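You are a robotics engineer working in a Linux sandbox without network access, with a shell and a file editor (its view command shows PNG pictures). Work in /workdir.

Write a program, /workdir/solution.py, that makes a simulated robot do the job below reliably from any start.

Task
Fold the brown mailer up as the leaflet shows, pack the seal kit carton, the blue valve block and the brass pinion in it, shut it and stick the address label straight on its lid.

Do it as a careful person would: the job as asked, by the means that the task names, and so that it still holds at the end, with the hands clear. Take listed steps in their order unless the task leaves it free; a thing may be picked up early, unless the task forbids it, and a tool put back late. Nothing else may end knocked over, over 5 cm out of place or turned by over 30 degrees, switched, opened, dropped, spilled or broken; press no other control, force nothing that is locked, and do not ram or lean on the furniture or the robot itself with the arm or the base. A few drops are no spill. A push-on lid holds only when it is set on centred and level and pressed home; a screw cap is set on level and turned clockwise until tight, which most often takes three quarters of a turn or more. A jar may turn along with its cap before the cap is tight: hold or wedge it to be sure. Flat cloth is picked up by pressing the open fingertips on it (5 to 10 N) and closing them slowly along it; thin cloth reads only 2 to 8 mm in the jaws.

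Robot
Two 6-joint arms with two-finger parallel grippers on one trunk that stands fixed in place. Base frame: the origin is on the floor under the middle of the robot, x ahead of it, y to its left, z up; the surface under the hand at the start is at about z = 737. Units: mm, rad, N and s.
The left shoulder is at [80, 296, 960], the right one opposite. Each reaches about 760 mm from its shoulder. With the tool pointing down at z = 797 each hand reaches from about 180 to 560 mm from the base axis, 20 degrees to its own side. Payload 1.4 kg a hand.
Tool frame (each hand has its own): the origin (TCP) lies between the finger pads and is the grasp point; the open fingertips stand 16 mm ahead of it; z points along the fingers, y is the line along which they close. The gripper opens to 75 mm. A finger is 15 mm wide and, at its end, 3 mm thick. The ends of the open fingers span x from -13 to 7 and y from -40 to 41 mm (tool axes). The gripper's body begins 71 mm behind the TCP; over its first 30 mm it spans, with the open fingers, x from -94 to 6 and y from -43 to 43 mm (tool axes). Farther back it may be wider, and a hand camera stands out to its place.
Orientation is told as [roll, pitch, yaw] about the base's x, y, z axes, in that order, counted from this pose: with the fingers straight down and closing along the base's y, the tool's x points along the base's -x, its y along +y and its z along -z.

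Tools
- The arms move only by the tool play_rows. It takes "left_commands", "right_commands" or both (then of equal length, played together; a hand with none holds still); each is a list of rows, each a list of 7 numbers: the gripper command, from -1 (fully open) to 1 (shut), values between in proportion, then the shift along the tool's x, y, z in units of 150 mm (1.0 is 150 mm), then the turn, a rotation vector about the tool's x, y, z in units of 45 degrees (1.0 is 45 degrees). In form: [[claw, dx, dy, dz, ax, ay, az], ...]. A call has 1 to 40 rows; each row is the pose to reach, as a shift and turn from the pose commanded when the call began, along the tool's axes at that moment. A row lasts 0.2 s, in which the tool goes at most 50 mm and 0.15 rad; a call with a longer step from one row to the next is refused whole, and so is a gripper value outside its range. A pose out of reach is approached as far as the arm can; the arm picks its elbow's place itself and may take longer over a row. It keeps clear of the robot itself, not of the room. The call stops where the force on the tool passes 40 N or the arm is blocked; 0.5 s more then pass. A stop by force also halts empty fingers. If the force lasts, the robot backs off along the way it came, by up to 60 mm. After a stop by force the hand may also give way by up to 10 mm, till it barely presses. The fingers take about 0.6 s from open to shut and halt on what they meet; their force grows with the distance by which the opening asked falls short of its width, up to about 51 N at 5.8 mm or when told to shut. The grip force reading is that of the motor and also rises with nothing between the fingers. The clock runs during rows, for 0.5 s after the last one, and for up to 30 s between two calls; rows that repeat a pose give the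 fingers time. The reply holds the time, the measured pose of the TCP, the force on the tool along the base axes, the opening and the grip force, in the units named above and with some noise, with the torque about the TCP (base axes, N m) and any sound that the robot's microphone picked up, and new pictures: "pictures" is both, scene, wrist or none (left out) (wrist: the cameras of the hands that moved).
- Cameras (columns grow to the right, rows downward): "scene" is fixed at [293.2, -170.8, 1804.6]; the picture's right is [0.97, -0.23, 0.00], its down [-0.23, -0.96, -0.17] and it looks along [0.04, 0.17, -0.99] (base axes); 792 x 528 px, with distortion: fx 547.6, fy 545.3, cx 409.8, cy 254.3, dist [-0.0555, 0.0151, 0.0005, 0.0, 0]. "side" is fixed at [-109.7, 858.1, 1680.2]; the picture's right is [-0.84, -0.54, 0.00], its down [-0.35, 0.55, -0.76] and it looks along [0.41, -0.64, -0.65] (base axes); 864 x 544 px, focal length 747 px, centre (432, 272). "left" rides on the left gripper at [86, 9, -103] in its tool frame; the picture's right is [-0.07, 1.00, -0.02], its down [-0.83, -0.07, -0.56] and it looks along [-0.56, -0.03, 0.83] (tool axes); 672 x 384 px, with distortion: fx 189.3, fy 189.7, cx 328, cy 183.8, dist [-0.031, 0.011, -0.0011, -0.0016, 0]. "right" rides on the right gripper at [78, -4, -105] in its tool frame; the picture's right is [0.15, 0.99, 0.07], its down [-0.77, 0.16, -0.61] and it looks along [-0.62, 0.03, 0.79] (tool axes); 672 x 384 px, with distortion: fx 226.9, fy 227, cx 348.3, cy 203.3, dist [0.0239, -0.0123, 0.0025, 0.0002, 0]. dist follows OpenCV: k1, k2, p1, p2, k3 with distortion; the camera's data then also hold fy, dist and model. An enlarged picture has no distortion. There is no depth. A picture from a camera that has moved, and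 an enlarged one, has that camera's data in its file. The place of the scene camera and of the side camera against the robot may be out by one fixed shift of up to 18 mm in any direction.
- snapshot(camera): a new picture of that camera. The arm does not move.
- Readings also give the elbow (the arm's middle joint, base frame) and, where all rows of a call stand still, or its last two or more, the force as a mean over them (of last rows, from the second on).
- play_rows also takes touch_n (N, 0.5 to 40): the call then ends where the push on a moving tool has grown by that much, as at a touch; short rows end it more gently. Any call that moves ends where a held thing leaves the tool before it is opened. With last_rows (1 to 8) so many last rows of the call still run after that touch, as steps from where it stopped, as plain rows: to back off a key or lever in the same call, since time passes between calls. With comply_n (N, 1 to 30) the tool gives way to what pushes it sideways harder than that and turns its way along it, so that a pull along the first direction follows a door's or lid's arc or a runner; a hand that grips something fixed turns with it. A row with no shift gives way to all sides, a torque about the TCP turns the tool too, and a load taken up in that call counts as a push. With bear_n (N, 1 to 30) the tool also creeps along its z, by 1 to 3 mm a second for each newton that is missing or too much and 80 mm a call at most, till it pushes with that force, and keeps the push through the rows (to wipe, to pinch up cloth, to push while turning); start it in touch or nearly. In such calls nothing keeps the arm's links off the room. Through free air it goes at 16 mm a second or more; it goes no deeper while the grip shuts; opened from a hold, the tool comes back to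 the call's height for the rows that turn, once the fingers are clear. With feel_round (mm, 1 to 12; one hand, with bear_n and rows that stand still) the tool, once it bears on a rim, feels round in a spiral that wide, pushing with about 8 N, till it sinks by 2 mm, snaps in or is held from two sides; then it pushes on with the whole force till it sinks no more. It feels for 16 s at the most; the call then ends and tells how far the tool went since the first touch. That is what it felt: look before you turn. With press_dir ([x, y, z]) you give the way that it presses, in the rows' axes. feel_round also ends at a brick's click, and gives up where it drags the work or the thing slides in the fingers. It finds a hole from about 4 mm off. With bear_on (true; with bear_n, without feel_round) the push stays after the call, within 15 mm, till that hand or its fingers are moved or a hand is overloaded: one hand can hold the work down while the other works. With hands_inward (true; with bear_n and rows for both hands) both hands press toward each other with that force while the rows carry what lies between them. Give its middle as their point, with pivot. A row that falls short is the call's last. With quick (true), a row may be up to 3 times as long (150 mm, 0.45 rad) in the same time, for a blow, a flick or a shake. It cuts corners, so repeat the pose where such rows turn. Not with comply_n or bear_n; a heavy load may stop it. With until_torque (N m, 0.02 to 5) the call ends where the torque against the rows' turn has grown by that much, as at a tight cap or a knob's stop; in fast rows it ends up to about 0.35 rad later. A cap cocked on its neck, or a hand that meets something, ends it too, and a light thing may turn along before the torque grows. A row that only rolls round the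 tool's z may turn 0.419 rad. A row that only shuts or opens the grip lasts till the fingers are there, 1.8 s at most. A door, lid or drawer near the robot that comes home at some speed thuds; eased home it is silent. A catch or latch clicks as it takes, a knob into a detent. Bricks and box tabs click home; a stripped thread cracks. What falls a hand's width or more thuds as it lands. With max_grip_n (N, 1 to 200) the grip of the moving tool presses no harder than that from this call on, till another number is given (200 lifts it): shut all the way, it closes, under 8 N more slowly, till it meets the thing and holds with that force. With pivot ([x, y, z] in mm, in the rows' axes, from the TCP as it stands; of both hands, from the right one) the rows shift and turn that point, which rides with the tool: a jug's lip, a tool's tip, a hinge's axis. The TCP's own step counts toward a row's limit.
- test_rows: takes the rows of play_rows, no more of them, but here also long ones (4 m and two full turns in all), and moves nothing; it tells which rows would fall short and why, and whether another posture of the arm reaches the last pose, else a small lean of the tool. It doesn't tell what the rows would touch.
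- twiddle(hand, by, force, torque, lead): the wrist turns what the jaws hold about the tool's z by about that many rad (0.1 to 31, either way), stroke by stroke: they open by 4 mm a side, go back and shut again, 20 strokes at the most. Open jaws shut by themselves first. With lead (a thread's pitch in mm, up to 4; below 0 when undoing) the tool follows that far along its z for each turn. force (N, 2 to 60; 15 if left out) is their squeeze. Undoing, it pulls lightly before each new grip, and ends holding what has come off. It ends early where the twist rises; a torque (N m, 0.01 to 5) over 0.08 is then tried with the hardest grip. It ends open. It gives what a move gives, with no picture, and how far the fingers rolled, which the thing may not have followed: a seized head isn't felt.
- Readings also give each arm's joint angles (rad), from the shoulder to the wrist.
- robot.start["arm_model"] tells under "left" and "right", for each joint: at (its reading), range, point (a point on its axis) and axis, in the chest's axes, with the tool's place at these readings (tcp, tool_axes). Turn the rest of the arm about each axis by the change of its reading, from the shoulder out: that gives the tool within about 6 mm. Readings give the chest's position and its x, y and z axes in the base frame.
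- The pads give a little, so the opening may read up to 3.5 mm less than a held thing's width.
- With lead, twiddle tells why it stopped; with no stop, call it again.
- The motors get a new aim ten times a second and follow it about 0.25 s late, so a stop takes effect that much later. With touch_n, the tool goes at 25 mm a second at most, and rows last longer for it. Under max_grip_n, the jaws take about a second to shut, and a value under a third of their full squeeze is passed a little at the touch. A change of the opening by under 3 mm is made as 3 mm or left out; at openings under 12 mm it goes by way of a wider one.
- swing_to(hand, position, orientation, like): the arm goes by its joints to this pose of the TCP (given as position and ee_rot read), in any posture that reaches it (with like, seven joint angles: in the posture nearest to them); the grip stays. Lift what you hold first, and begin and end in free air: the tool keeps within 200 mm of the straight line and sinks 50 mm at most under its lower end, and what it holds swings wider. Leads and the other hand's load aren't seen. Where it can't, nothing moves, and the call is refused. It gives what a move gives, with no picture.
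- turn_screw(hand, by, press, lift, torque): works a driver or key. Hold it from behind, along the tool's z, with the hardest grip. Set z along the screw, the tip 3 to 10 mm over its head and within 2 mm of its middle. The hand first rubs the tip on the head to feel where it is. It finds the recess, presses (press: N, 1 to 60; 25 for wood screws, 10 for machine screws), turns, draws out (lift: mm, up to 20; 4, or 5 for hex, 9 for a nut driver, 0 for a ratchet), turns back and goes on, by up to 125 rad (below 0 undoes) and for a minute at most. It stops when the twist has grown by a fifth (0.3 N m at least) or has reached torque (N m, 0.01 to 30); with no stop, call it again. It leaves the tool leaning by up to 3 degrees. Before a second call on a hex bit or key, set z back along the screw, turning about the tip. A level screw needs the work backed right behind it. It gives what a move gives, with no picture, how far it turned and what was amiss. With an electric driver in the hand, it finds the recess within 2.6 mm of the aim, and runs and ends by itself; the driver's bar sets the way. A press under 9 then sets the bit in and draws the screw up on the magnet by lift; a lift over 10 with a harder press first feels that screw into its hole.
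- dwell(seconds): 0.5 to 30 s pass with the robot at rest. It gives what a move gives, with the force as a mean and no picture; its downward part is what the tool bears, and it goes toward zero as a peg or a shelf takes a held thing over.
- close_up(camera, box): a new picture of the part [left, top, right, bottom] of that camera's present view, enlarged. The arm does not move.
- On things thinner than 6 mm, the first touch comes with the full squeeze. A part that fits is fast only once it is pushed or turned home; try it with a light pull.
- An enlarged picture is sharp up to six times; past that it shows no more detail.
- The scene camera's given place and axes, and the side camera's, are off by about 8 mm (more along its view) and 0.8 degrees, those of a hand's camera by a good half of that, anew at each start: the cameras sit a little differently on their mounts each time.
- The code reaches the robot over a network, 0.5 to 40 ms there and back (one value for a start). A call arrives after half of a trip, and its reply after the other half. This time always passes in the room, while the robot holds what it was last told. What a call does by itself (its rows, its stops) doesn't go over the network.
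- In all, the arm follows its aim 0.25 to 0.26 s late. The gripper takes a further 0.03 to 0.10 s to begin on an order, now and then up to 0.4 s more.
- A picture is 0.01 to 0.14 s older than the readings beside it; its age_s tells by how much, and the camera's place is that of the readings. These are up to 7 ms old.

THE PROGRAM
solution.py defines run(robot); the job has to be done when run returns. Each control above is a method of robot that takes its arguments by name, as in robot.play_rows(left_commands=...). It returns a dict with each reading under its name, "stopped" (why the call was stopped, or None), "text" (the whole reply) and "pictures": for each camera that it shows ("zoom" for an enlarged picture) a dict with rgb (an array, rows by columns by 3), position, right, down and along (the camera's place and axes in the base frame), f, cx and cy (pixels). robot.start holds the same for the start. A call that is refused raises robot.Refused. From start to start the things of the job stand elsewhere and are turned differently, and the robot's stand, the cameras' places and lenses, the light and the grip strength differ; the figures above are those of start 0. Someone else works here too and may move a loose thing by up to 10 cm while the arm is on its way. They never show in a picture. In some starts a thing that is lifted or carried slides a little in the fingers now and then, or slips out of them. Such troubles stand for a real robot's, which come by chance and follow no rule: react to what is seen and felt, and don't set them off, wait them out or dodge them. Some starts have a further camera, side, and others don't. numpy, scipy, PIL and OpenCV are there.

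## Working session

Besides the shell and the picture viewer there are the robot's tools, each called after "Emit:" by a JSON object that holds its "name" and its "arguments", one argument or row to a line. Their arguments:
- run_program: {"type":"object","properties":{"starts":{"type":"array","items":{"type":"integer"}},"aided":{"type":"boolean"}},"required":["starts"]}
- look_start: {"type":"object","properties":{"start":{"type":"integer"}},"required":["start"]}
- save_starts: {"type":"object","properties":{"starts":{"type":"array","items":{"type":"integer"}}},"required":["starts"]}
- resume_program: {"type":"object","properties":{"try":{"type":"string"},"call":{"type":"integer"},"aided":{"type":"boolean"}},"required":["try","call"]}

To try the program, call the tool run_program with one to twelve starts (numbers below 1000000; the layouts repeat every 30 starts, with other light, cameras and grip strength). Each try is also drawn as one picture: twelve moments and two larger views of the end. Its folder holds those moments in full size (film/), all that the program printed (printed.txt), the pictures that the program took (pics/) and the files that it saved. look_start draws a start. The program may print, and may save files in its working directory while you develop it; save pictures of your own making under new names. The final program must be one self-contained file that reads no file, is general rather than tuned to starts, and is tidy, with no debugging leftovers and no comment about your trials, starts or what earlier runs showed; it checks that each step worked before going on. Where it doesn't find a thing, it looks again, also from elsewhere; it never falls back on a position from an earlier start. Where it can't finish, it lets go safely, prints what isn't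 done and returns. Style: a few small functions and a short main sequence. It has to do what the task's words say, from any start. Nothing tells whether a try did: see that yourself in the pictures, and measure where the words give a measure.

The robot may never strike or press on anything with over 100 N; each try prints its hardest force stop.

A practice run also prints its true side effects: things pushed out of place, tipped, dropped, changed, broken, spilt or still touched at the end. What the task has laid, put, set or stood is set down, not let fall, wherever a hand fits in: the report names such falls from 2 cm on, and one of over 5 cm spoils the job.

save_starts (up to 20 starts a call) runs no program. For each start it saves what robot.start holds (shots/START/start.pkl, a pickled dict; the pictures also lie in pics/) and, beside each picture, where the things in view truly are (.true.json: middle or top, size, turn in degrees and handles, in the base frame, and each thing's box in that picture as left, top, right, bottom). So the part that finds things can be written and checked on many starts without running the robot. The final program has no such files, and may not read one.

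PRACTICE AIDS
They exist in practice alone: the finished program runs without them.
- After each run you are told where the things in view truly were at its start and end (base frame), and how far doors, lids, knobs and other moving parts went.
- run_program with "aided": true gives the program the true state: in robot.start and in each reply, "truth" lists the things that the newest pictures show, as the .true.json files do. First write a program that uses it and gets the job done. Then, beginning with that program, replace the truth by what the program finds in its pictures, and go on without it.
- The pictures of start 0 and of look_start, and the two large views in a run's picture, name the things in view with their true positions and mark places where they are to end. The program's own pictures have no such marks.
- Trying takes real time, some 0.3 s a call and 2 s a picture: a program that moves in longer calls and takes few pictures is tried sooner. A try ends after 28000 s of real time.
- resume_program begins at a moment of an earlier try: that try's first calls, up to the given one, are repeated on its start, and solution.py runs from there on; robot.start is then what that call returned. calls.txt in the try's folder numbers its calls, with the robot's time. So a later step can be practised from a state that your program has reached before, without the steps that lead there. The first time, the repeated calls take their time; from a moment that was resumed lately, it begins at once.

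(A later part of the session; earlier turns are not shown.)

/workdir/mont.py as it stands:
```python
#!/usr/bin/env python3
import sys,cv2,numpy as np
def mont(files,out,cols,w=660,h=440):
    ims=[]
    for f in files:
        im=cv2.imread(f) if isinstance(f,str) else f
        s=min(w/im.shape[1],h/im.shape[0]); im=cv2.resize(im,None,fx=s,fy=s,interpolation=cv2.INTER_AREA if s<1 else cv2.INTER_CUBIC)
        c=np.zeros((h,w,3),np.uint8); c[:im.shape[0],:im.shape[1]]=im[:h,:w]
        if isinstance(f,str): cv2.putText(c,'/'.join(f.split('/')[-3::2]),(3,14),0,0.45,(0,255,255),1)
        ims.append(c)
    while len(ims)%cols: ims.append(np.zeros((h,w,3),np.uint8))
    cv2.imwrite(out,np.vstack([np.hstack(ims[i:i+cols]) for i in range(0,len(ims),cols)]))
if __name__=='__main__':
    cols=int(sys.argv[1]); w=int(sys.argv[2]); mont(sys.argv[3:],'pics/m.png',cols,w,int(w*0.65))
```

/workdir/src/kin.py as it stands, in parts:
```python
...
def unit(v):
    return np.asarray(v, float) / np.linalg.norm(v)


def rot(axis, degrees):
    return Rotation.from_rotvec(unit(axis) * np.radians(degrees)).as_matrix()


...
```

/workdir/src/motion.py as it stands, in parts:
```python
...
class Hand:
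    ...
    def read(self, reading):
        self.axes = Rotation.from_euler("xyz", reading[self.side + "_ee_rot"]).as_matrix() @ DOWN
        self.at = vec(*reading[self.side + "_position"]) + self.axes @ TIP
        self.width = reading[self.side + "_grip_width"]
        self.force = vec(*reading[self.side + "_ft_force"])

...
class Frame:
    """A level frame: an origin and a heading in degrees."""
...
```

Emit:
{"name": "run_program", "arguments": {
  "starts": [0,3,7,2],
  "aided": true
}}

```text
start 0: the program ran to its end; ended at 124 s after 81 calls; force stops 0; side effects: sp box is still touched; picture: runs/017_start0/film.png
truly, at the start (base frame, mm): brown mailer middle [382.0, 15.0, 739.0], turned -96.0 degrees; seal kit carton middle [328.0, 345.0, 746.0], turned 45.0 degrees; brown mailer inside top [386.0, 15.0, 740.0], turned -96.0 degrees; blue valve block middle [481.0, 296.0, 745.0], turned -13.0 degrees; brass pinion middle [250.0, 260.0, 745.0], turned 61.0 degrees; address label middle [371.0, -345.0, 812.0], turned -84.0 degrees; label feeder middle [406.0, -342.0, 775.0], turned -84.0 degrees; brown mailer left front ear middle [297.0, 161.0, 739.0], turned to -0.0 degrees (shut 90.0, open 0.0); brown mailer left inner wall middle [408.0, 238.0, 739.0], turned to 0.0 degrees (shut 90.0, open 0.0); brown mailer left wall top middle [403.0, 199.0, 739.0], turned to 0.0 degrees (shut 90.0, open 0.0); brown mailer left outer wall middle [399.0, 160.0, 739.0], turned to 0.0 degrees (shut 90.0, open 0.0); brown mailer right inner wall middle [357.0, -207.0, 739.0], turned to 0.0 degrees (shut 90.0, open 0.0); brown mailer right wall top middle [362.0, -168.0, 739.0], turned to 0.0 degrees (shut 90.0, open 0.0); brown mailer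 front wall middle [280.0, 27.0, 739.0], turned to 0.0 degrees (shut 90.0, open 0.0); brown mailer left back ear middle [499.0, 138.0, 739.0], turned to 0.0 degrees (shut 90.0, open 0.0); brown mailer right outer wall middle [366.0, -129.0, 739.0], turned to -0.0 degrees (shut 90.0, open 0.0)
truly, at the end (base frame, mm): brown mailer middle [382.0, 16.0, 739.0], turned -96.0 degrees; seal kit carton middle [328.0, 345.0, 746.0], turned 45.0 degrees; brown mailer inside top [386.0, 15.0, 740.0], turned -96.0 degrees; blue valve block middle [481.0, 296.0, 745.0], turned -13.0 degrees; brass pinion middle [250.0, 260.0, 745.0], turned 61.0 degrees; address label middle [371.0, -345.0, 812.0], turned -84.0 degrees; brown mailer right outer wall middle [366.0, -129.0, 739.0], turned to 0.0 degrees (shut 90.0, open 0.0); brown mailer left front ear middle [293.0, 146.0, 765.0], turned to 59.4 degrees (shut 90.0, open 0.0); brown mailer right front ear middle [266.0, -108.0, 739.0], turned to 0.0 degrees (shut 90.0, open 0.0); brown mailer right wall top middle [362.0, -168.0, 739.0], turned to -0.0 degrees (shut 90.0, open 0.0); brown mailer left wall top middle [401.0, 199.0, 739.0], turned to -0.0 degrees (shut 90.0, open 0.0); brown mailer left inner wall middle [405.0, 238.0, 739.0], turned to 0.0 degrees (shut 90.0, open 0.0); brown mailer left outer wall middle [397.0, 160.0, 739.0], turned to -0.0 degrees (shut 90.0, open 0.0); brown mailer front wall middle [279.0, 26.0, 739.0], turned to 0.0 degrees (shut 90.0, open 0.0); brown mailer right inner wall middle [358.0, -207.0, 739.0], turned to -0.0 degrees (shut 90.0, open 0.0); brown mailer right back ear middle [469.0, -130.0, 739.0], turned to 0.0 degrees (shut 90.0, open 0.0)
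truly, parts that move: brown mailer left front ear turns from 90 (shut) to 0 (open) degrees: -0 at the start, -0 to 102.3 on the way, 59.4 at the end; brown mailer left inner wall turns from 90 (shut) to 0 (open) degrees: 0 at the start, 0 to 0 on the way, 0 at the end; brown mailer left wall top turns from 90 (shut) to 0 (open) degrees: 0 at the start, 0 to 0 on the way, -0 at the end; brown mailer left outer wall turns from 90 (shut) to 0 (open) degrees: 0 at the start, 0 to 0 on the way, -0 at the end; brown mailer right inner wall turns from 90 (shut) to 0 (open) degrees: 0 at the start, 0 to 0 on the way, -0 at the end; brown mailer right wall top turns from 90 (shut) to 0 (open) degrees: 0 at the start, 0 to 0 on the way, -0 at the end; brown mailer front wall turns from 90 (shut) to 0 (open) degrees: 0 at the start, 0 to 0 on the way, 0 at the end; brown mailer left back ear turns from 90 (shut) to 0 (open) degrees: 0 at the start, 0 to 0 on the way, 0 at the end

start 3: the program ran to its end; ended at 123 s after 79 calls; force stops 0; side effects: sp box is still touched; picture: runs/017_start3/film.png
truly, at the start (base frame, mm): brown mailer middle [394.0, -4.0, 733.0], turned -103.0 degrees; seal kit carton middle [384.0, 300.0, 739.0], turned 130.0 degrees; brown mailer inside top [398.0, -4.0, 734.0], turned -103.0 degrees; blue valve block middle [489.0, 300.0, 739.0], turned -113.0 degrees; brass pinion middle [561.0, 246.0, 740.0], turned -145.0 degrees; address label middle [455.0, -440.0, 806.0], turned -91.0 degrees; brown mailer right front ear middle [265.0, -112.0, 733.0], turned to -0.0 degrees (shut 90.0, open 0.0); brown mailer front wall middle [294.0, 19.0, 733.0], turned to 0.0 degrees (shut 90.0, open 0.0); brown mailer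 right outer wall middle [362.0, -145.0, 733.0], turned to -0.0 degrees (shut 90.0, open 0.0); brown mailer right wall top middle [353.0, -184.0, 733.0], turned to 0.0 degrees (shut 90.0, open 0.0); brown mailer right inner wall middle [344.0, -222.0, 733.0], turned to 0.0 degrees (shut 90.0, open 0.0); brown mailer right back ear middle [463.0, -158.0, 733.0], turned to 0.0 degrees (shut 90.0, open 0.0); brown mailer left front ear middle [325.0, 151.0, 733.0], turned to -0.0 degrees (shut 90.0, open 0.0); brown mailer back wall middle [495.0, -27.0, 733.0], turned to -0.0 degrees (shut 90.0, open 0.0); brown mailer left outer wall middle [427.0, 138.0, 733.0], turned to 0.0 degrees (shut 90.0, open 0.0); brown mailer left wall top middle [436.0, 177.0, 733.0], turned to 0.0 degrees (shut 90.0, open 0.0)
truly, at the end (base frame, mm): brown mailer middle [388.0, -20.0, 733.0], turned -99.0 degrees; seal kit carton middle [384.0, 300.0, 739.0], turned 130.0 degrees; brown mailer inside top [392.0, -20.0, 734.0], turned -99.0 degrees; blue valve block middle [489.0, 300.0, 739.0], turned -113.0 degrees; brass pinion middle [561.0, 246.0, 740.0], turned -145.0 degrees; address label middle [455.0, -440.0, 806.0], turned -91.0 degrees; brown mailer right front ear middle [266.0, -136.0, 733.0], turned to 0.0 degrees (shut 90.0, open 0.0); brown mailer right outer wall middle [365.0, -163.0, 733.0], turned to 0.0 degrees (shut 90.0, open 0.0); brown mailer left front ear middle [310.0, 130.0, 737.0], turned to 8.4 degrees (shut 90.0, open 0.0); brown mailer left inner wall middle [425.0, 202.0, 733.0], turned to 0.0 degrees (shut 90.0, open 0.0); brown mailer left wall top middle [418.0, 163.0, 733.0], turned to 0.1 degrees (shut 90.0, open 0.0); brown mailer front wall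 middle [287.0, -3.0, 733.0], turned to 0.0 degrees (shut 90.0, open 0.0); brown mailer left outer wall middle [412.0, 123.0, 733.0], turned to 0.1 degrees (shut 90.0, open 0.0); brown mailer right wall top middle [358.0, -202.0, 733.0], turned to -0.0 degrees (shut 90.0, open 0.0); brown mailer right inner wall middle [352.0, -241.0, 733.0], turned to -0.0 degrees (shut 90.0, open 0.0); brown mailer right back ear middle [467.0, -169.0, 733.0], turned to 0.0 degrees (shut 90.0, open 0.0)
truly, parts that move: brown mailer right front ear turns from 90 (shut) to 0 (open) degrees: -0 at the start, -0 to -0 on the way, 0 at the end; brown mailer front wall turns from 90 (shut) to 0 (open) degrees: 0 at the start, 0 to 0 on the way, 0 at the end; brown mailer right outer wall turns from 90 (shut) to 0 (open) degrees: -0 at the start, -0 to -0 on the way, 0 at the end; brown mailer right wall top turns from 90 (shut) to 0 (open) degrees: 0 at the start, 0 to 0 on the way, -0 at the end; brown mailer right inner wall turns from 90 (shut) to 0 (open) degrees: 0 at the start, 0 to 0 on the way, -0 at the end; brown mailer right back ear turns from 90 (shut) to 0 (open) degrees: 0 at the start, 0 to 0 on the way, 0 at the end; brown mailer left front ear turns from 90 (shut) to 0 (open) degrees: -0 at the start, -0 to 26.9 on the way, 8.4 at the end; brown mailer back wall turns from 90 (shut) to 0 (open) degrees: -0 at the start, -0 to -0 on the way, -0 at the end

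start 7: the program ran to its end; ended at 127 s after 81 calls; force stops 0; side effects: sp box is still touched; picture: runs/017_start7/film.png
truly, at the start (base frame, mm): brown mailer middle [370.0, -35.0, 734.0], turned -100.0 degrees; seal kit carton middle [682.0, 190.0, 741.0], turned -86.0 degrees; brown mailer inside top [374.0, -36.0, 736.0], turned -100.0 degrees; blue valve block middle [361.0, 331.0, 740.0], turned 4.0 degrees; brass pinion middle [291.0, 307.0, 741.0], turned 102.0 degrees; address label middle [365.0, -475.0, 808.0], turned -114.0 degrees; brown mailer left wall top middle [402.0, 147.0, 734.0], turned to 0.0 degrees (shut 90.0, open 0.0); brown mailer left inner wall middle [409.0, 185.0, 734.0], turned to 0.0 degrees (shut 90.0, open 0.0); brown mailer left outer wall middle [395.0, 107.0, 734.0], turned to 0.0 degrees (shut 90.0, open 0.0); brown mailer left front ear middle [293.0, 115.0, 734.0], turned to -0.0 degrees (shut 90.0, open 0.0); brown mailer front wall middle [269.0, -18.0, 734.0], turned to 0.0 degrees (shut 90.0, open 0.0); brown mailer right front ear middle [246.0, -151.0, 734.0], turned to -0.0 degrees (shut 90.0, open 0.0); brown mailer left back ear middle [493.0, 80.0, 734.0], turned to 0.0 degrees (shut 90.0, open 0.0); brown mailer right outer wall middle [345.0, -178.0, 734.0], turned to -0.0 degrees (shut 90.0, open 0.0); brown mailer right wall top middle [338.0, -217.0, 734.0], turned to 0.0 degrees (shut 90.0, open 0.0); brown mailer right inner wall middle [331.0, -256.0, 734.0], turned to 0.0 degrees (shut 90.0, open 0.0)
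truly, at the end (base frame, mm): brown mailer middle [369.0, -35.0, 734.0], turned -100.0 degrees; seal kit carton middle [682.0, 190.0, 741.0], turned -86.0 degrees; brown mailer inside top [373.0, -36.0, 736.0], turned -100.0 degrees; blue valve block middle [361.0, 331.0, 740.0], turned 4.0 degrees; brass pinion middle [291.0, 307.0, 741.0], turned 102.0 degrees; address label middle [365.0, -475.0, 808.0], turned -114.0 degrees; brown mailer right outer wall middle [345.0, -178.0, 734.0], turned to 0.0 degrees (shut 90.0, open 0.0); brown mailer left front ear middle [291.0, 115.0, 738.0], turned to 6.4 degrees (shut 90.0, open 0.0); brown mailer right front ear middle [246.0, -152.0, 734.0], turned to 0.0 degrees (shut 90.0, open 0.0); brown mailer right wall top middle [338.0, -218.0, 734.0], turned to -0.0 degrees (shut 90.0, open 0.0); brown mailer left wall top middle [400.0, 147.0, 734.0], turned to -0.0 degrees (shut 90.0, open 0.0); brown mailer left inner wall middle [406.0, 186.0, 734.0], turned to 0.0 degrees (shut 90.0, open 0.0); brown mailer left outer wall middle [393.0, 108.0, 734.0], turned to -0.0 degrees (shut 90.0, open 0.0); brown mailer front wall middle [268.0, -18.0, 734.0], turned to 0.0 degrees (shut 90.0, open 0.0); brown mailer right inner wall middle [332.0, -256.0, 734.0], turned to -0.0 degrees (shut 90.0, open 0.0); brown mailer right back ear middle [447.0, -185.0, 734.0], turned to 0.0 degrees (shut 90.0, open 0.0)
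truly, parts that move: brown mailer left wall top turns from 90 (shut) to 0 (open) degrees: 0 at the start, 0 to 0 on the way, -0 at the end; brown mailer left inner wall turns from 90 (shut) to 0 (open) degrees: 0 at the start, 0 to 0 on the way, 0 at the end; brown mailer left outer wall turns from 90 (shut) to 0 (open) degrees: 0 at the start, 0 to 0 on the way, -0 at the end; brown mailer left front ear turns from 90 (shut) to 0 (open) degrees: -0 at the start, -0 to 27.6 on the way, 6.4 at the end; brown mailer front wall turns from 90 (shut) to 0 (open) degrees: 0 at the start, 0 to 0 on the way, 0 at the end; brown mailer right front ear turns from 90 (shut) to 0 (open) degrees: -0 at the start, -0 to -0 on the way, 0 at the end; brown mailer left back ear turns from 90 (shut) to 0 (open) degrees: 0 at the start, 0 to 0 on the way, 0 at the end; brown mailer right outer wall turns from 90 (shut) to 0 (open) degrees: -0 at the start, -0 to -0 on the way, 0 at the end

start 2: the program ran to its end; ended at 123 s after 79 calls; force stops 0; side effects: sp box is still touched; picture: runs/017_start2/film.png
truly, at the start (base frame, mm): brown mailer middle [339.0, 9.0, 745.0], turned -102.0 degrees; seal kit carton middle [327.0, 343.0, 751.0], turned 134.0 degrees; brown mailer inside top [343.0, 8.0, 746.0], turned -102.0 degrees; blue valve block middle [507.0, 269.0, 752.0], turned -164.0 degrees; brass pinion middle [207.0, 251.0, 752.0], turned 103.0 degrees; address label middle [367.0, -453.0, 818.0], turned -61.0 degrees; brown mailer right outer wall middle [310.0, -133.0, 745.0], turned to -0.0 degrees (shut 90.0, open 0.0); brown mailer right wall top middle [302.0, -172.0, 745.0], turned to 0.0 degrees (shut 90.0, open 0.0); brown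 mailer right front ear middle [212.0, -103.0, 745.0], turned to -0.0 degrees (shut 90.0, open 0.0); brown mailer right back ear middle [411.0, -144.0, 745.0], turned to 0.0 degrees (shut 90.0, open 0.0); brown mailer front wall middle [238.0, 30.0, 745.0], turned to 0.0 degrees (shut 90.0, open 0.0); brown mailer right inner wall middle [294.0, -210.0, 745.0], turned to 0.0 degrees (shut 90.0, open 0.0); brown mailer back wall middle [440.0, -12.0, 745.0], turned to -0.0 degrees (shut 90.0, open 0.0); brown mailer right lid wing middle [515.0, -154.0, 745.0], turned to 0.0 degrees (shut 90.0, open 0.0); brown mailer lid middle [539.0, -32.0, 745.0], turned to -0.0 degrees (shut 90.0, open 0.0); brown mailer left outer wall middle [368.0, 151.0, 745.0], turned to 0.0 degrees (shut 90.0, open 0.0)
truly, at the end (base frame, mm): brown mailer middle [338.0, 9.0, 745.0], turned -101.0 degrees; seal kit carton middle [327.0, 343.0, 751.0], turned 134.0 degrees; brown mailer inside top [342.0, 9.0, 746.0], turned -101.0 degrees; blue valve block middle [507.0, 269.0, 752.0], turned -164.0 degrees; brass pinion middle [207.0, 251.0, 752.0], turned 103.0 degrees; address label middle [367.0, -453.0, 818.0], turned -61.0 degrees; brown mailer left front ear middle [262.0, 149.0, 769.0], turned to 54.1 degrees (shut 90.0, open 0.0); brown mailer right front ear middle [212.0, -103.0, 745.0], turned to -0.0 degrees (shut 90.0, open 0.0); brown mailer right outer wall middle [310.0, -133.0, 745.0], turned to 0.0 degrees (shut 90.0, open 0.0); brown mailer left wall top middle [374.0, 191.0, 745.0], turned to -0.0 degrees (shut 90.0, open 0.0); brown mailer left inner wall middle [381.0, 229.0, 745.0], turned to 0.0 degrees (shut 90.0, open 0.0); brown mailer left outer wall middle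 [366.0, 152.0, 745.0], turned to -0.0 degrees (shut 90.0, open 0.0); brown mailer front wall middle [237.0, 29.0, 745.0], turned to 0.0 degrees (shut 90.0, open 0.0); brown mailer right wall top middle [302.0, -172.0, 745.0], turned to -0.0 degrees (shut 90.0, open 0.0); brown mailer right inner wall middle [295.0, -210.0, 745.0], turned to -0.0 degrees (shut 90.0, open 0.0); brown mailer right back ear middle [412.0, -143.0, 745.0], turned to 0.0 degrees (shut 90.0, open 0.0)
truly, parts that move: brown mailer right outer wall turns from 90 (shut) to 0 (open) degrees: -0 at the start, -0 to -0 on the way, 0 at the end; brown mailer right wall top turns from 90 (shut) to 0 (open) degrees: 0 at the start, 0 to 0 on the way, -0 at the end; brown mailer right front ear turns from 90 (shut) to 0 (open) degrees: -0 at the start, -0 to -0 on the way, -0 at the end; brown mailer right back ear turns from 90 (shut) to 0 (open) degrees: 0 at the start, 0 to 0 on the way, 0 at the end; brown mailer front wall turns from 90 (shut) to 0 (open) degrees: 0 at the start, 0 to 0 on the way, 0 at the end; brown mailer right inner wall turns from 90 (shut) to 0 (open) degrees: 0 at the start, 0 to 0 on the way, -0 at the end; brown mailer back wall turns from 90 (shut) to 0 (open) degrees: -0 at the start, -0 to -0 on the way, -0 at the end; brown mailer right lid wing turns from 90 (shut) to 0 (open) degrees: 0 at the start, 0 to 0 on the way, 0 at the end
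```

```bash
cd /workdir; for d in $(ls -d runs/* | sort -V | tail -4); do echo == $d; cut -c1-200 $d/log.txt | sed -E 's/[lr]=\([^)]*\)F[-0-9,]*//g' | tr '\n' '|' | tr -s ' '; echo; done
```

```text
== runs/017_start0
 edge at 66.9 z 0.1 0.7|[ear lift] 43.2 box=382,16,739,-6,0 LFE=42 |[rel] 44.4 LFE=16 |[60] 46.9 LFE=48 |[90] 48.4 LFE=100 |[rel] 49.5 LFE=48 |[90] 51.3 LFE=102 |[rel] 52.4 LFE=50 |[90] 54.1 LFE=102 |[rel] 55.3 LFE=52 |[90] 57.0 LFE=99 |[held 3] 60.5 |[rel] 61.6 LFE=55 |[90] 63.4 LFE=102 |[held 10] 73.9 |[rel] 75.0 LFE=59 |[90] 76.7 LFE=102 |[held 30] 107.3 |[rel] 108.4 LFE=59 |[later] 123.9 |
== runs/017_start2
no (-100, 60, 40) (0.2, 0, -1) it found no way there; nothing moved|no (-100, 60, 40) (0.2, 0, -1) it found no way there; nothing moved| edge at 56.8 z -0.3 1.4|[ear lift] 42.3 box=338,10,745,-11,0 LFE=34 |[rel] 43.6 LFE=11 |[60] 46.1 box=338,9,745,-11,0 LFE=35 |[90] 47.7 LFE=88 |[rel] 48.8 LFE=42 |[90] 50.5 LFE=91 |[rel] 51.7 LFE=44 |[90] 53.4 LFE=92 |[rel] 54.6 LFE=46 |[90] 56.3 LFE=94 |[held 3] 59.8 |[rel] 61.0 LFE=52 |[90] 62.7 LFE=94 |[held 10] 73.2 |[rel] 74.4 LFE=54 |[90] 76.1 LFE=92 |[held 30] 106.6 |[rel] 107.8 LFE=54 |[later] 123.3 |
== runs/017_start3
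no (100, 150, 40) (0, -1, -1) it found no way there; nothing moved|no (100, 170, 40) (0, -0.2, -1) it found no way there; nothing moved| edge at 51.9 z -0.6 2.0|[ear lift] 42.2 box=392,-6,733,-12,0 LFE=27 |[rel] 43.6 LFE=7 |[60] 46.1 LFE=21 |[90] 47.7 box=388,-20,733,-9,0 LFE=27 |[rel] 48.8 LFE=8 |[90] 50.5 |[rel] 51.7 |[90] 53.5 |[rel] 54.6 |[90] 56.3 |[held 3] 59.9 |[rel] 61.0 |[90] 62.8 |[held 10] 73.3 |[rel] 74.4 |[90] 76.2 |[held 30] 106.7 |[rel] 107.8 |[later] 123.4 |
== runs/017_start7
 edge at 51.9 z 0.2 2.9|[ear lift] 45.6 box=369,-35,734,-10,0 LFE=28 |[rel] 47.0 LFE=8 |[60] 49.5 LFE=6 |[90] 51.1 |[rel] 52.2 |[90] 54.0 |[rel] 55.1 |[90] 56.9 |[rel] 58.0 |[90] 59.8 |[held 3] 63.3 |[rel] 64.5 |[90] 66.2 |[held 10] 76.8 |[rel] 77.9 |[90] 79.7 |[held 30] 110.2 |[rel] 111.4 |[later] 126.9 |
```

```bash
cd /workdir && cat > t.py <<'EOF'
import pickle,numpy as np,cv2
exec(open('src/kin.py').read()); exec(open('src/motion.py').read())
def proj(c, P):
    d = np.atleast_2d(P) - c['position']; z = d @ c['along']
    return np.c_[c['cx'] + c['f'] * (d @ c['right']) / z, c['cy'] + c['f'] * (d @ c['down']) / z]
D=pickle.load(open('runs/017_start0/d.pkl','rb')); B=Frame(*D['B'])
print({k:(v if k!='rgb' else v.shape) for k,v in D['zs'][0].items()}); print({k:(v if k!='rgb' else v.shape) for k,v in D['data'][0]['cam'].items()})
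z=D['zs'][0]; s=3
g=np.mgrid[360:-170:-1/s,290:-290:-1/s]; P=B(np.c_[g[0].ravel(),g[1].ravel(),np.full(g[0].size,3)])
uv=proj(z,P).reshape(g[0].shape+(2,)).astype(np.float32)
im=cv2.remap(z['rgb'][:,:,::-1],uv[...,0],uv[...,1],2); cv2.imwrite('pics/rect.png',im)
EOF
python3 t.py; ./mont.py 4 480 $(ls runs/017_start3/pics/*_left.png | tail -n +2| head -12)
```

```text
{'position': array([ 293.2, -170.8, 1804.6]), 'right': array([ 0.9722, -0.2341,  0.    ]), 'down': array([-0.2306, -0.9579, -0.1707]), 'along': array([ 0.04  ,  0.166 , -0.9853]), 'f': 847.6, 'cx': 291.2, 'cy': 284.7, 'age_s': 0.082, 'rgb': (524, 792, 3)}
{'position': array([ 333.1,   87. , 1005.6]), 'right': array([0.8205, 0.5714, 0.0145]), 'down': array([ 0.462 , -0.6779,  0.5719]), 'along': array([ 0.3366, -0.4625, -0.8203]), 'f': 189.3, 'cx': 328.0, 'cy': 183.8, 'fy': 189.7, 'dist': array([-0.031 ,  0.011 , -0.0011, -0.0016,  0.    ]), 'model': 'radial', 'age_s': 0.026, 'rgb': (384, 672, 3)}
```

View /workdir/pics/rect.png

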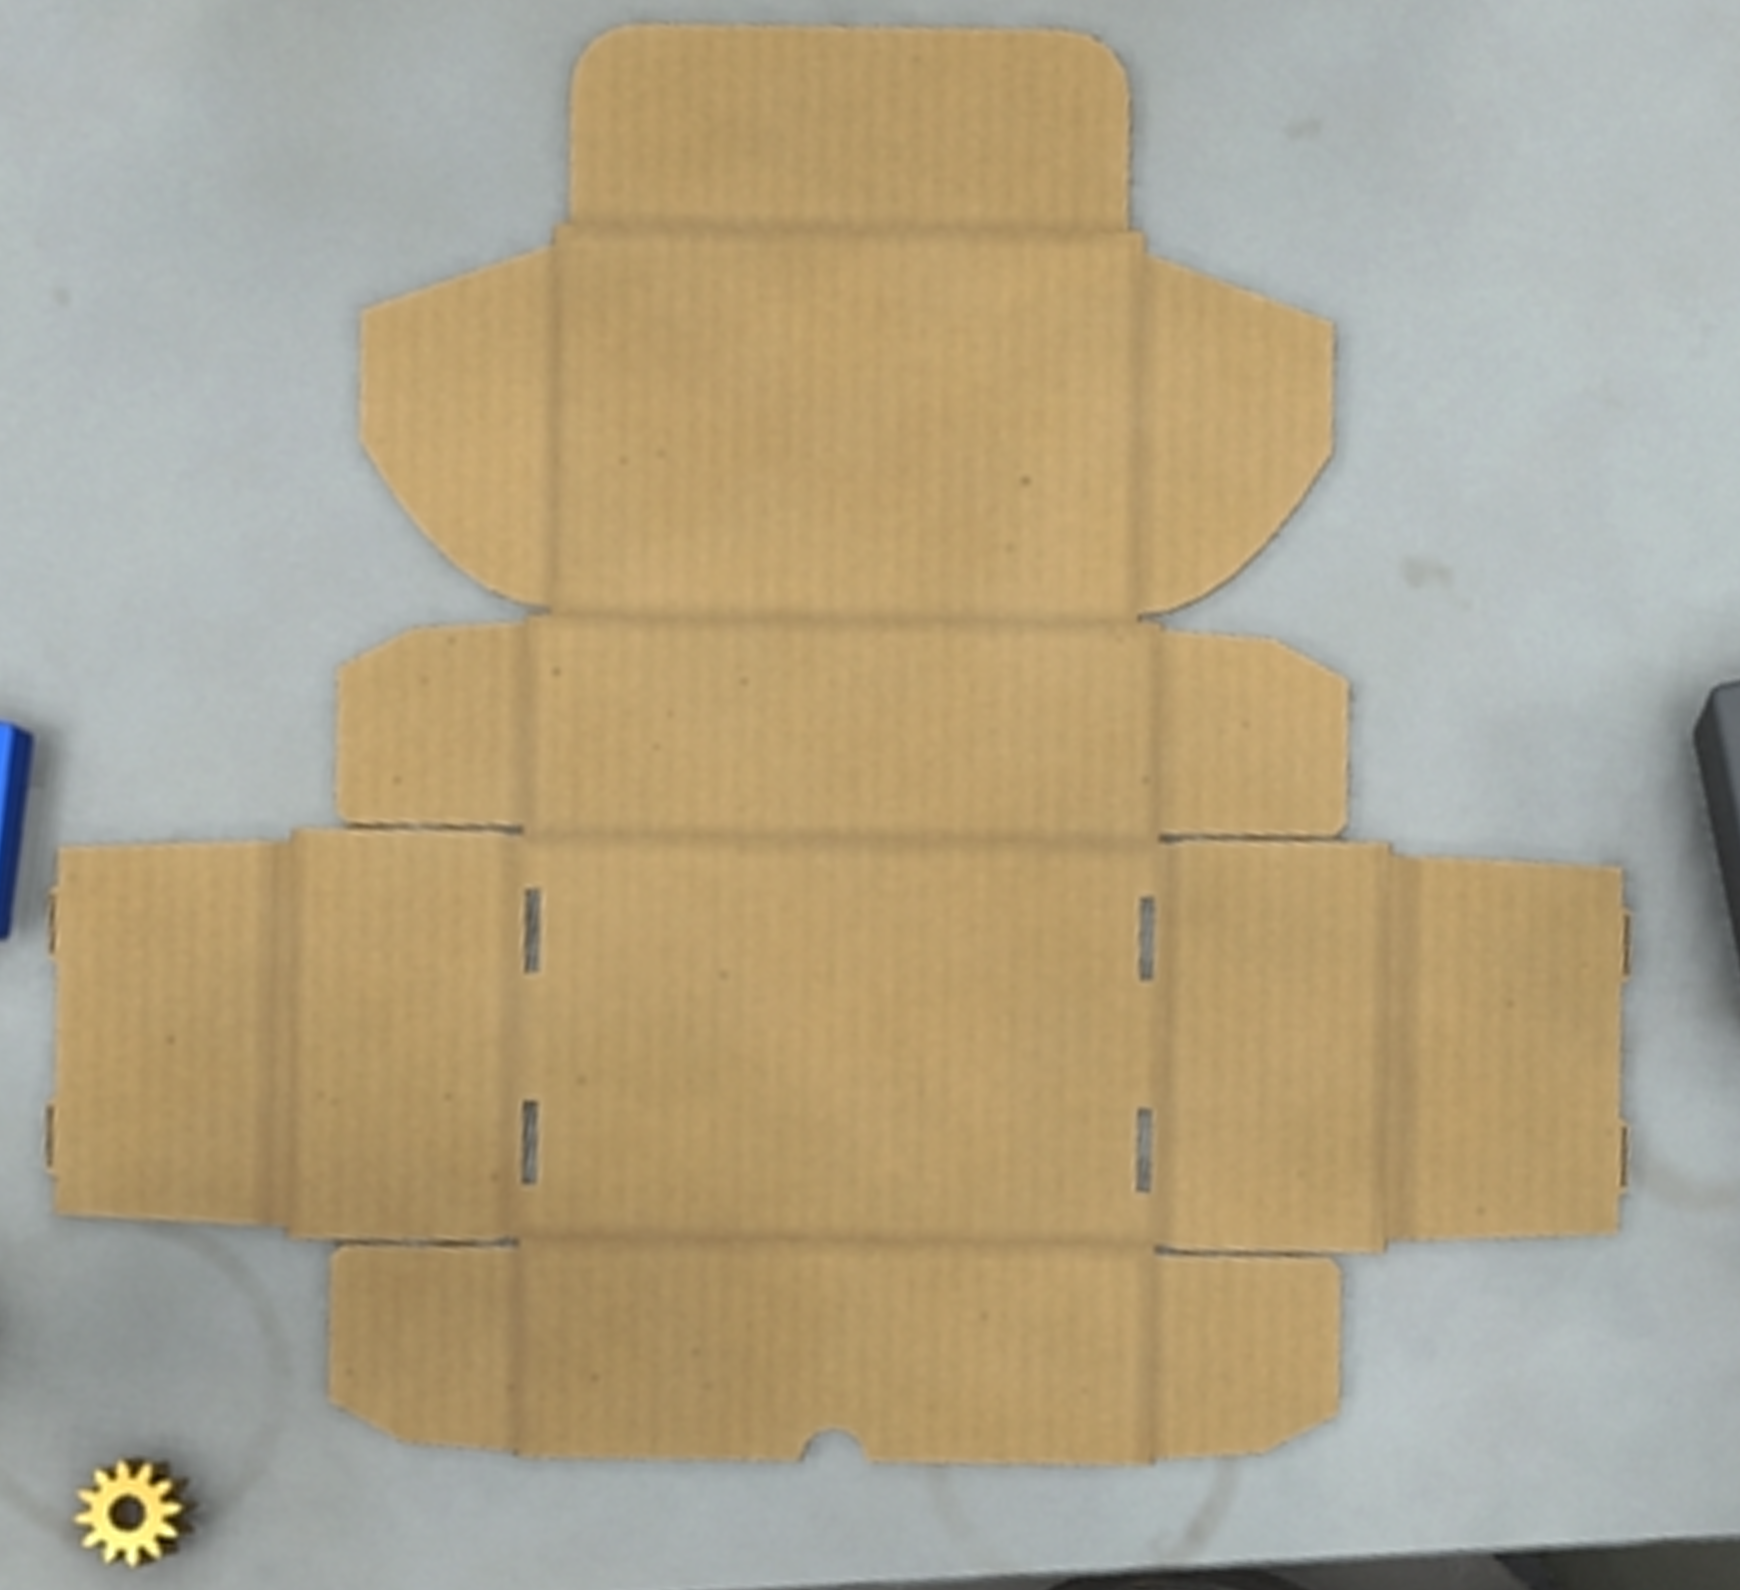

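View /workdir/pics/m.png

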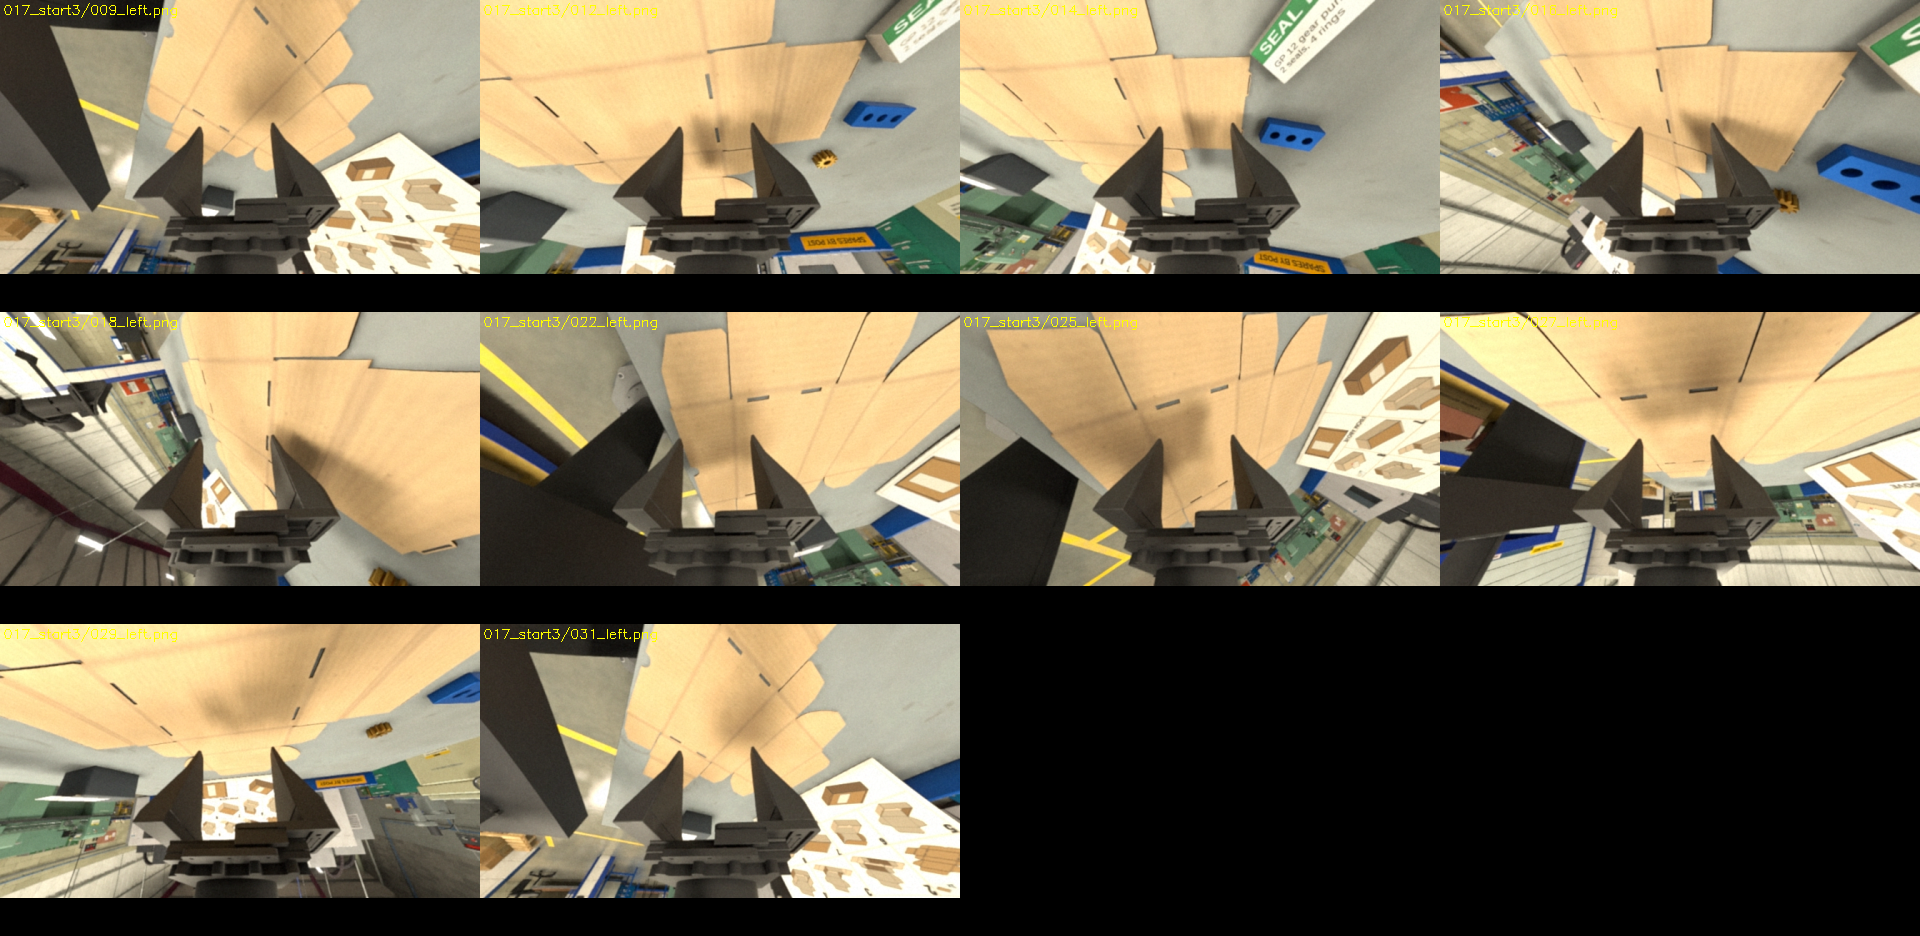

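```bash
cd /workdir && cat > fit0.py <<'EOF'
import pickle,numpy as np,cv2,sys
exec(open('src/kin.py').read()); exec(open('src/motion.py').read())
np.set_printoptions(precision=1, suppress=True, linewidth=200)
HALF=[(-138.5,12),(-138.5,105),(-136.5,105),(-133,144),(-121,166.5),(-70,166.5),(-67.3,166.5),(-67.3,181),(-63.5,181),(-60,258.3),(60,258.3),(63.5,181),(67.3,181),(67.3,166.5),(121,166.5),(134,143.5),(137.5,105),(141.7,97),(147.5,113.4),(158,130),(176.5,146.7),(197,160),(240,160),(261.5,97),(268.5,97),(268.5,92),(315,92),(329.5,86),(335.5,72)]
OUT=np.array(HALF+[(x,-y) for x,y in HALF[::-1]])
def rim(poly,step=4):
    P,N=[],[]
    for a,b in zip(poly,np.roll(poly,-1,0)):
        n=int(np.linalg.norm(b-a)/step)
        for k in (np.arange(n)+.5)/max(n,1): P.append([*(a+(b-a)*k),3]); N.append([*unit([a[1]-b[1],b[0]-a[0]]),0])
    return np.array(P),np.array(N)
def project(c,P):
    d=(P-c['position'])@np.array([c['right'],c['down'],c['along']]).T
    x,y=(d[...,:2]/np.maximum(d[...,2:],1)).T; r=np.minimum(x*x+y*y,5); k1,k2,p1,p2,k3=c.get('dist',np.zeros(5))
    s=1+r*(k1+r*(k2+r*k3))
    return np.stack([c['cx']+c['f']*(x*s+2*p1*x*y+p2*(r+2*x*x)),c['cy']+c.get('fy',c['f'])*(y*s+p1*(r+2*y*y)+2*p2*x*y)]).T
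def sample(im,uv): return cv2.remap(im,uv[...,0].astype('f'),uv[...,1].astype('f'),1,borderValue=np.nan)
P0,N0=rim(OUT)
def fit(c,B,pivot,draw=None):
    rgb=cv2.GaussianBlur(c['rgb'].astype('f'),(0,0),.8); br=(rgb[...,0]-rgb[...,2])/(rgb.sum(2)/3+20); lum=rgb.mean(2)
    place=lambda v,P: pivot+v[:3]+Rotation.from_rotvec(np.radians(v[3:])).apply(B(P)-pivot)
    v=np.zeros(6)
    for reach in (30,24,16,10,6,4,3):
        uv=project(c,place(v,P0)); tg=project(c,place(v,P0+np.cross(N0,Z)))-uv; o=project(c,place(v,P0+N0))-uv
        n=tg[:,::-1]*[1,-1]; n*=(np.sign((n*o).sum(1))/np.linalg.norm(n,axis=1))[:,None]
        t=np.arange(-reach-3,reach+3.1,.5); line=uv[:,None]+t[:,None]*n[:,None]
        s=sample(br,line); l=sample(lum,line)
        g=np.nan_to_num((s[:,4:-8]-s[:,8:-4])*(l[:,12:]>.45*l[:,:-12])*(s[:,:-12]>.25))
        k=g.argmax(1); ok=g.max(1)>.07; d=t[6:-6][k]
        f=lambda w: np.r_[((project(c,place(w,P0[ok]))-uv[ok])*n[ok]).sum(1)-d[ok],w*[.05,.05,.05,.1,.1,.1]]
        r=optimize.least_squares(f,v,loss='cauchy',f_scale=max(.7,reach/5)); v=r.x
    if draw is not None:
        im=np.ascontiguousarray(c['rgb'][...,::-1])
        for p in project(c,B(P0)): cv2.circle(im,tuple(np.clip(p,-9,999).astype(int).tolist()),1,(255,0,0),-1)
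        for p in project(c,place(v,P0)): cv2.circle(im,tuple(np.clip(p,-9,999).round().astype(int).tolist()),1,(0,0,255),-1)
        draw.append(im)
    return v,(np.abs(r.fun[:-6])<1).sum(),np.sqrt(np.diag(np.linalg.inv(r.jac.T@r.jac)))*.7
if __name__=='__main__':
  import mont
  for run in sys.argv[1:]:
    D=pickle.load(open(f'runs/{run}/d.pkl','rb')); B=Frame(*D['B']); ims=[]; print(run)
    for d in D['data']:
        v,n,sd=fit(d['cam'],B,d['at'],ims); d['v']=v; d['sd']=sd; d['n']=n
        f=lambda v:' '.join(f'{x:5.1f}' for x in v)
        print(d['side'][0],'tip err',f(-v[:3]),'| rot(tool)',f(-v[3:]@d['axes']),'|',n,round(sd[:3].max(),1))
    pickle.dump(D,open(f'/tmp/{run}.pkl','wb'))
    mont.mont(ims,'pics/m.png',5,400,230)
EOF
python3 fit0.py 017_start0 017_start3
```

```text
017_start0
l tip err  -9.6 -17.0  -3.3 | rot(tool)  -1.6  -4.0   0.5 | 300 0.5
l tip err  -3.5 -13.3  -1.5 | rot(tool)   0.7  -4.5   0.2 | 228 0.2
l tip err  -3.2  -7.8  -0.3 | rot(tool)  -0.7  -4.8   0.7 | 242 0.4
l tip err  -4.3  -6.5   2.0 | rot(tool)  -0.8  -4.2   2.5 | 330 0.2
l tip err  -9.5  -6.9   0.3 | rot(tool)  -1.1  -2.6   4.3 | 290 0.1
l tip err  -6.9  -6.9  -0.8 | rot(tool)  -1.1  -3.4   3.7 | 276 0.3
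l tip err  -4.8  -9.4   0.5 | rot(tool)  -0.6  -4.4   1.2 | 218 0.3
l tip err -11.8  -7.0  -2.1 | rot(tool)  -2.6  -1.5  -0.2 | 252 0.2
l tip err  -9.1 -12.6   5.0 | rot(tool)  -3.3  -1.8  -0.8 | 275 0.4
l tip err  -1.2  -7.6   3.2 | rot(tool)  -4.2  -0.6   2.1 | 260 0.7
l tip err  -6.3 -17.7   3.8 | rot(tool)   1.3  -3.6  -0.8 | 296 0.4
l tip err  -8.5 -15.2  -2.7 | rot(tool)  -1.8  -4.1   0.0 | 307 0.5
r tip err   6.7   1.8  -1.5 | rot(tool)   1.2   0.4  -0.4 | 268 0.5
r tip err   9.0  -4.9  -1.1 | rot(tool)   1.6  -0.7   0.4 | 115 0.5
r tip err   9.1  -4.4  -1.5 | rot(tool)   1.2  -0.4   0.5 | 184 0.3
r tip err   8.6  -5.1  -1.9 | rot(tool)   1.3   0.1   0.4 | 233 0.3
r tip err   8.0  -2.8  -5.0 | rot(tool)   1.0   0.0   0.7 | 208 0.2
r tip err   6.5  -0.4  -2.2 | rot(tool)   1.2   0.3   0.7 | 236 0.3
r tip err   7.0  -1.4  -0.5 | rot(tool)   1.3  -0.2   0.4 | 165 0.4
r tip err   8.1  -0.1   2.5 | rot(tool)   0.4   1.4  -0.4 | 157 0.5
r tip err   7.0   2.5   1.9 | rot(tool)   0.5   0.8  -0.2 | 141 0.8
r tip err   5.8   0.6   0.6 | rot(tool)   0.0   1.4   0.3 | 184 0.7
r tip err   7.9  -8.1   1.1 | rot(tool)   1.1  -0.9  -0.4 | 228 1.1
r tip err   8.6   0.1  -1.4 | rot(tool)   1.5   0.4   0.0 | 259 0.5
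017_start3
l tip err   7.0  -1.4  -7.8 | rot(tool)  -0.7   1.9   3.1 | 275 0.6
l tip err   5.6   7.6  -7.0 | rot(tool)  -1.1   0.8   2.9 | 149 0.3
l tip err   4.7   3.0  -5.1 | rot(tool)  -0.7   1.2   2.3 | 236 0.4
l tip err   5.0   1.8  -5.8 | rot(tool)  -1.0   1.2   2.0 | 291 0.2
l tip err   5.5  -3.5  -7.8 | rot(tool)  -0.8   0.9   2.0 | 234 0.3
l tip err  11.7   5.4  -6.1 | rot(tool)   0.7   1.9   3.4 | 197 0.3
l tip err  10.6   2.4  -4.4 | rot(tool)   0.8   1.3   4.3 | 230 0.2
l tip err   8.2   1.6  -5.3 | rot(tool)   0.9   1.6   2.5 | 231 0.2
l tip err   9.9  10.0  -8.4 | rot(tool)  -1.7   1.3   3.9 | 227 1.0
l tip err   9.4   3.4  -7.9 | rot(tool)  -0.9   2.0   3.3 | 269 0.5
r tip err   4.1   3.5  -8.0 | rot(tool)  -0.0  -2.1   0.6 | 279 0.6
r tip err  -0.3  -3.0  -6.0 | rot(tool)  -1.1  -2.0   0.5 | 166 0.2
r tip err   1.3  -1.7  -5.1 | rot(tool)  -0.7  -2.5   0.6 | 229 0.3
r tip err   1.3  -1.8  -4.0 | rot(tool)  -0.5  -2.3  -0.0 | 275 0.2
r tip err   0.3   3.8  -6.4 | rot(tool)  -0.6  -2.0  -1.1 | 242 0.2
r tip err  -2.3   1.6  -4.1 | rot(tool)  -0.3  -2.2  -0.5 | 256 0.4
r tip err  -1.8  -2.3  -2.9 | rot(tool)  -0.4  -2.2   0.7 | 190 0.4
r tip err   7.3   5.0  -5.8 | rot(tool)   0.6  -1.8   1.1 | 211 0.6
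r tip err   7.3   7.5  -1.8 | rot(tool)   0.5  -1.1   1.1 | 229 0.5
r tip err   7.7   3.8  -1.4 | rot(tool)   1.5  -1.5   0.3 | 228 0.9
r tip err   1.4  -2.9  -4.4 | rot(tool)  -0.5  -1.3   1.3 | 233 0.7
r tip err   4.4   1.5  -7.9 | rot(tool)   0.3  -2.1   0.9 | 281 0.6
```

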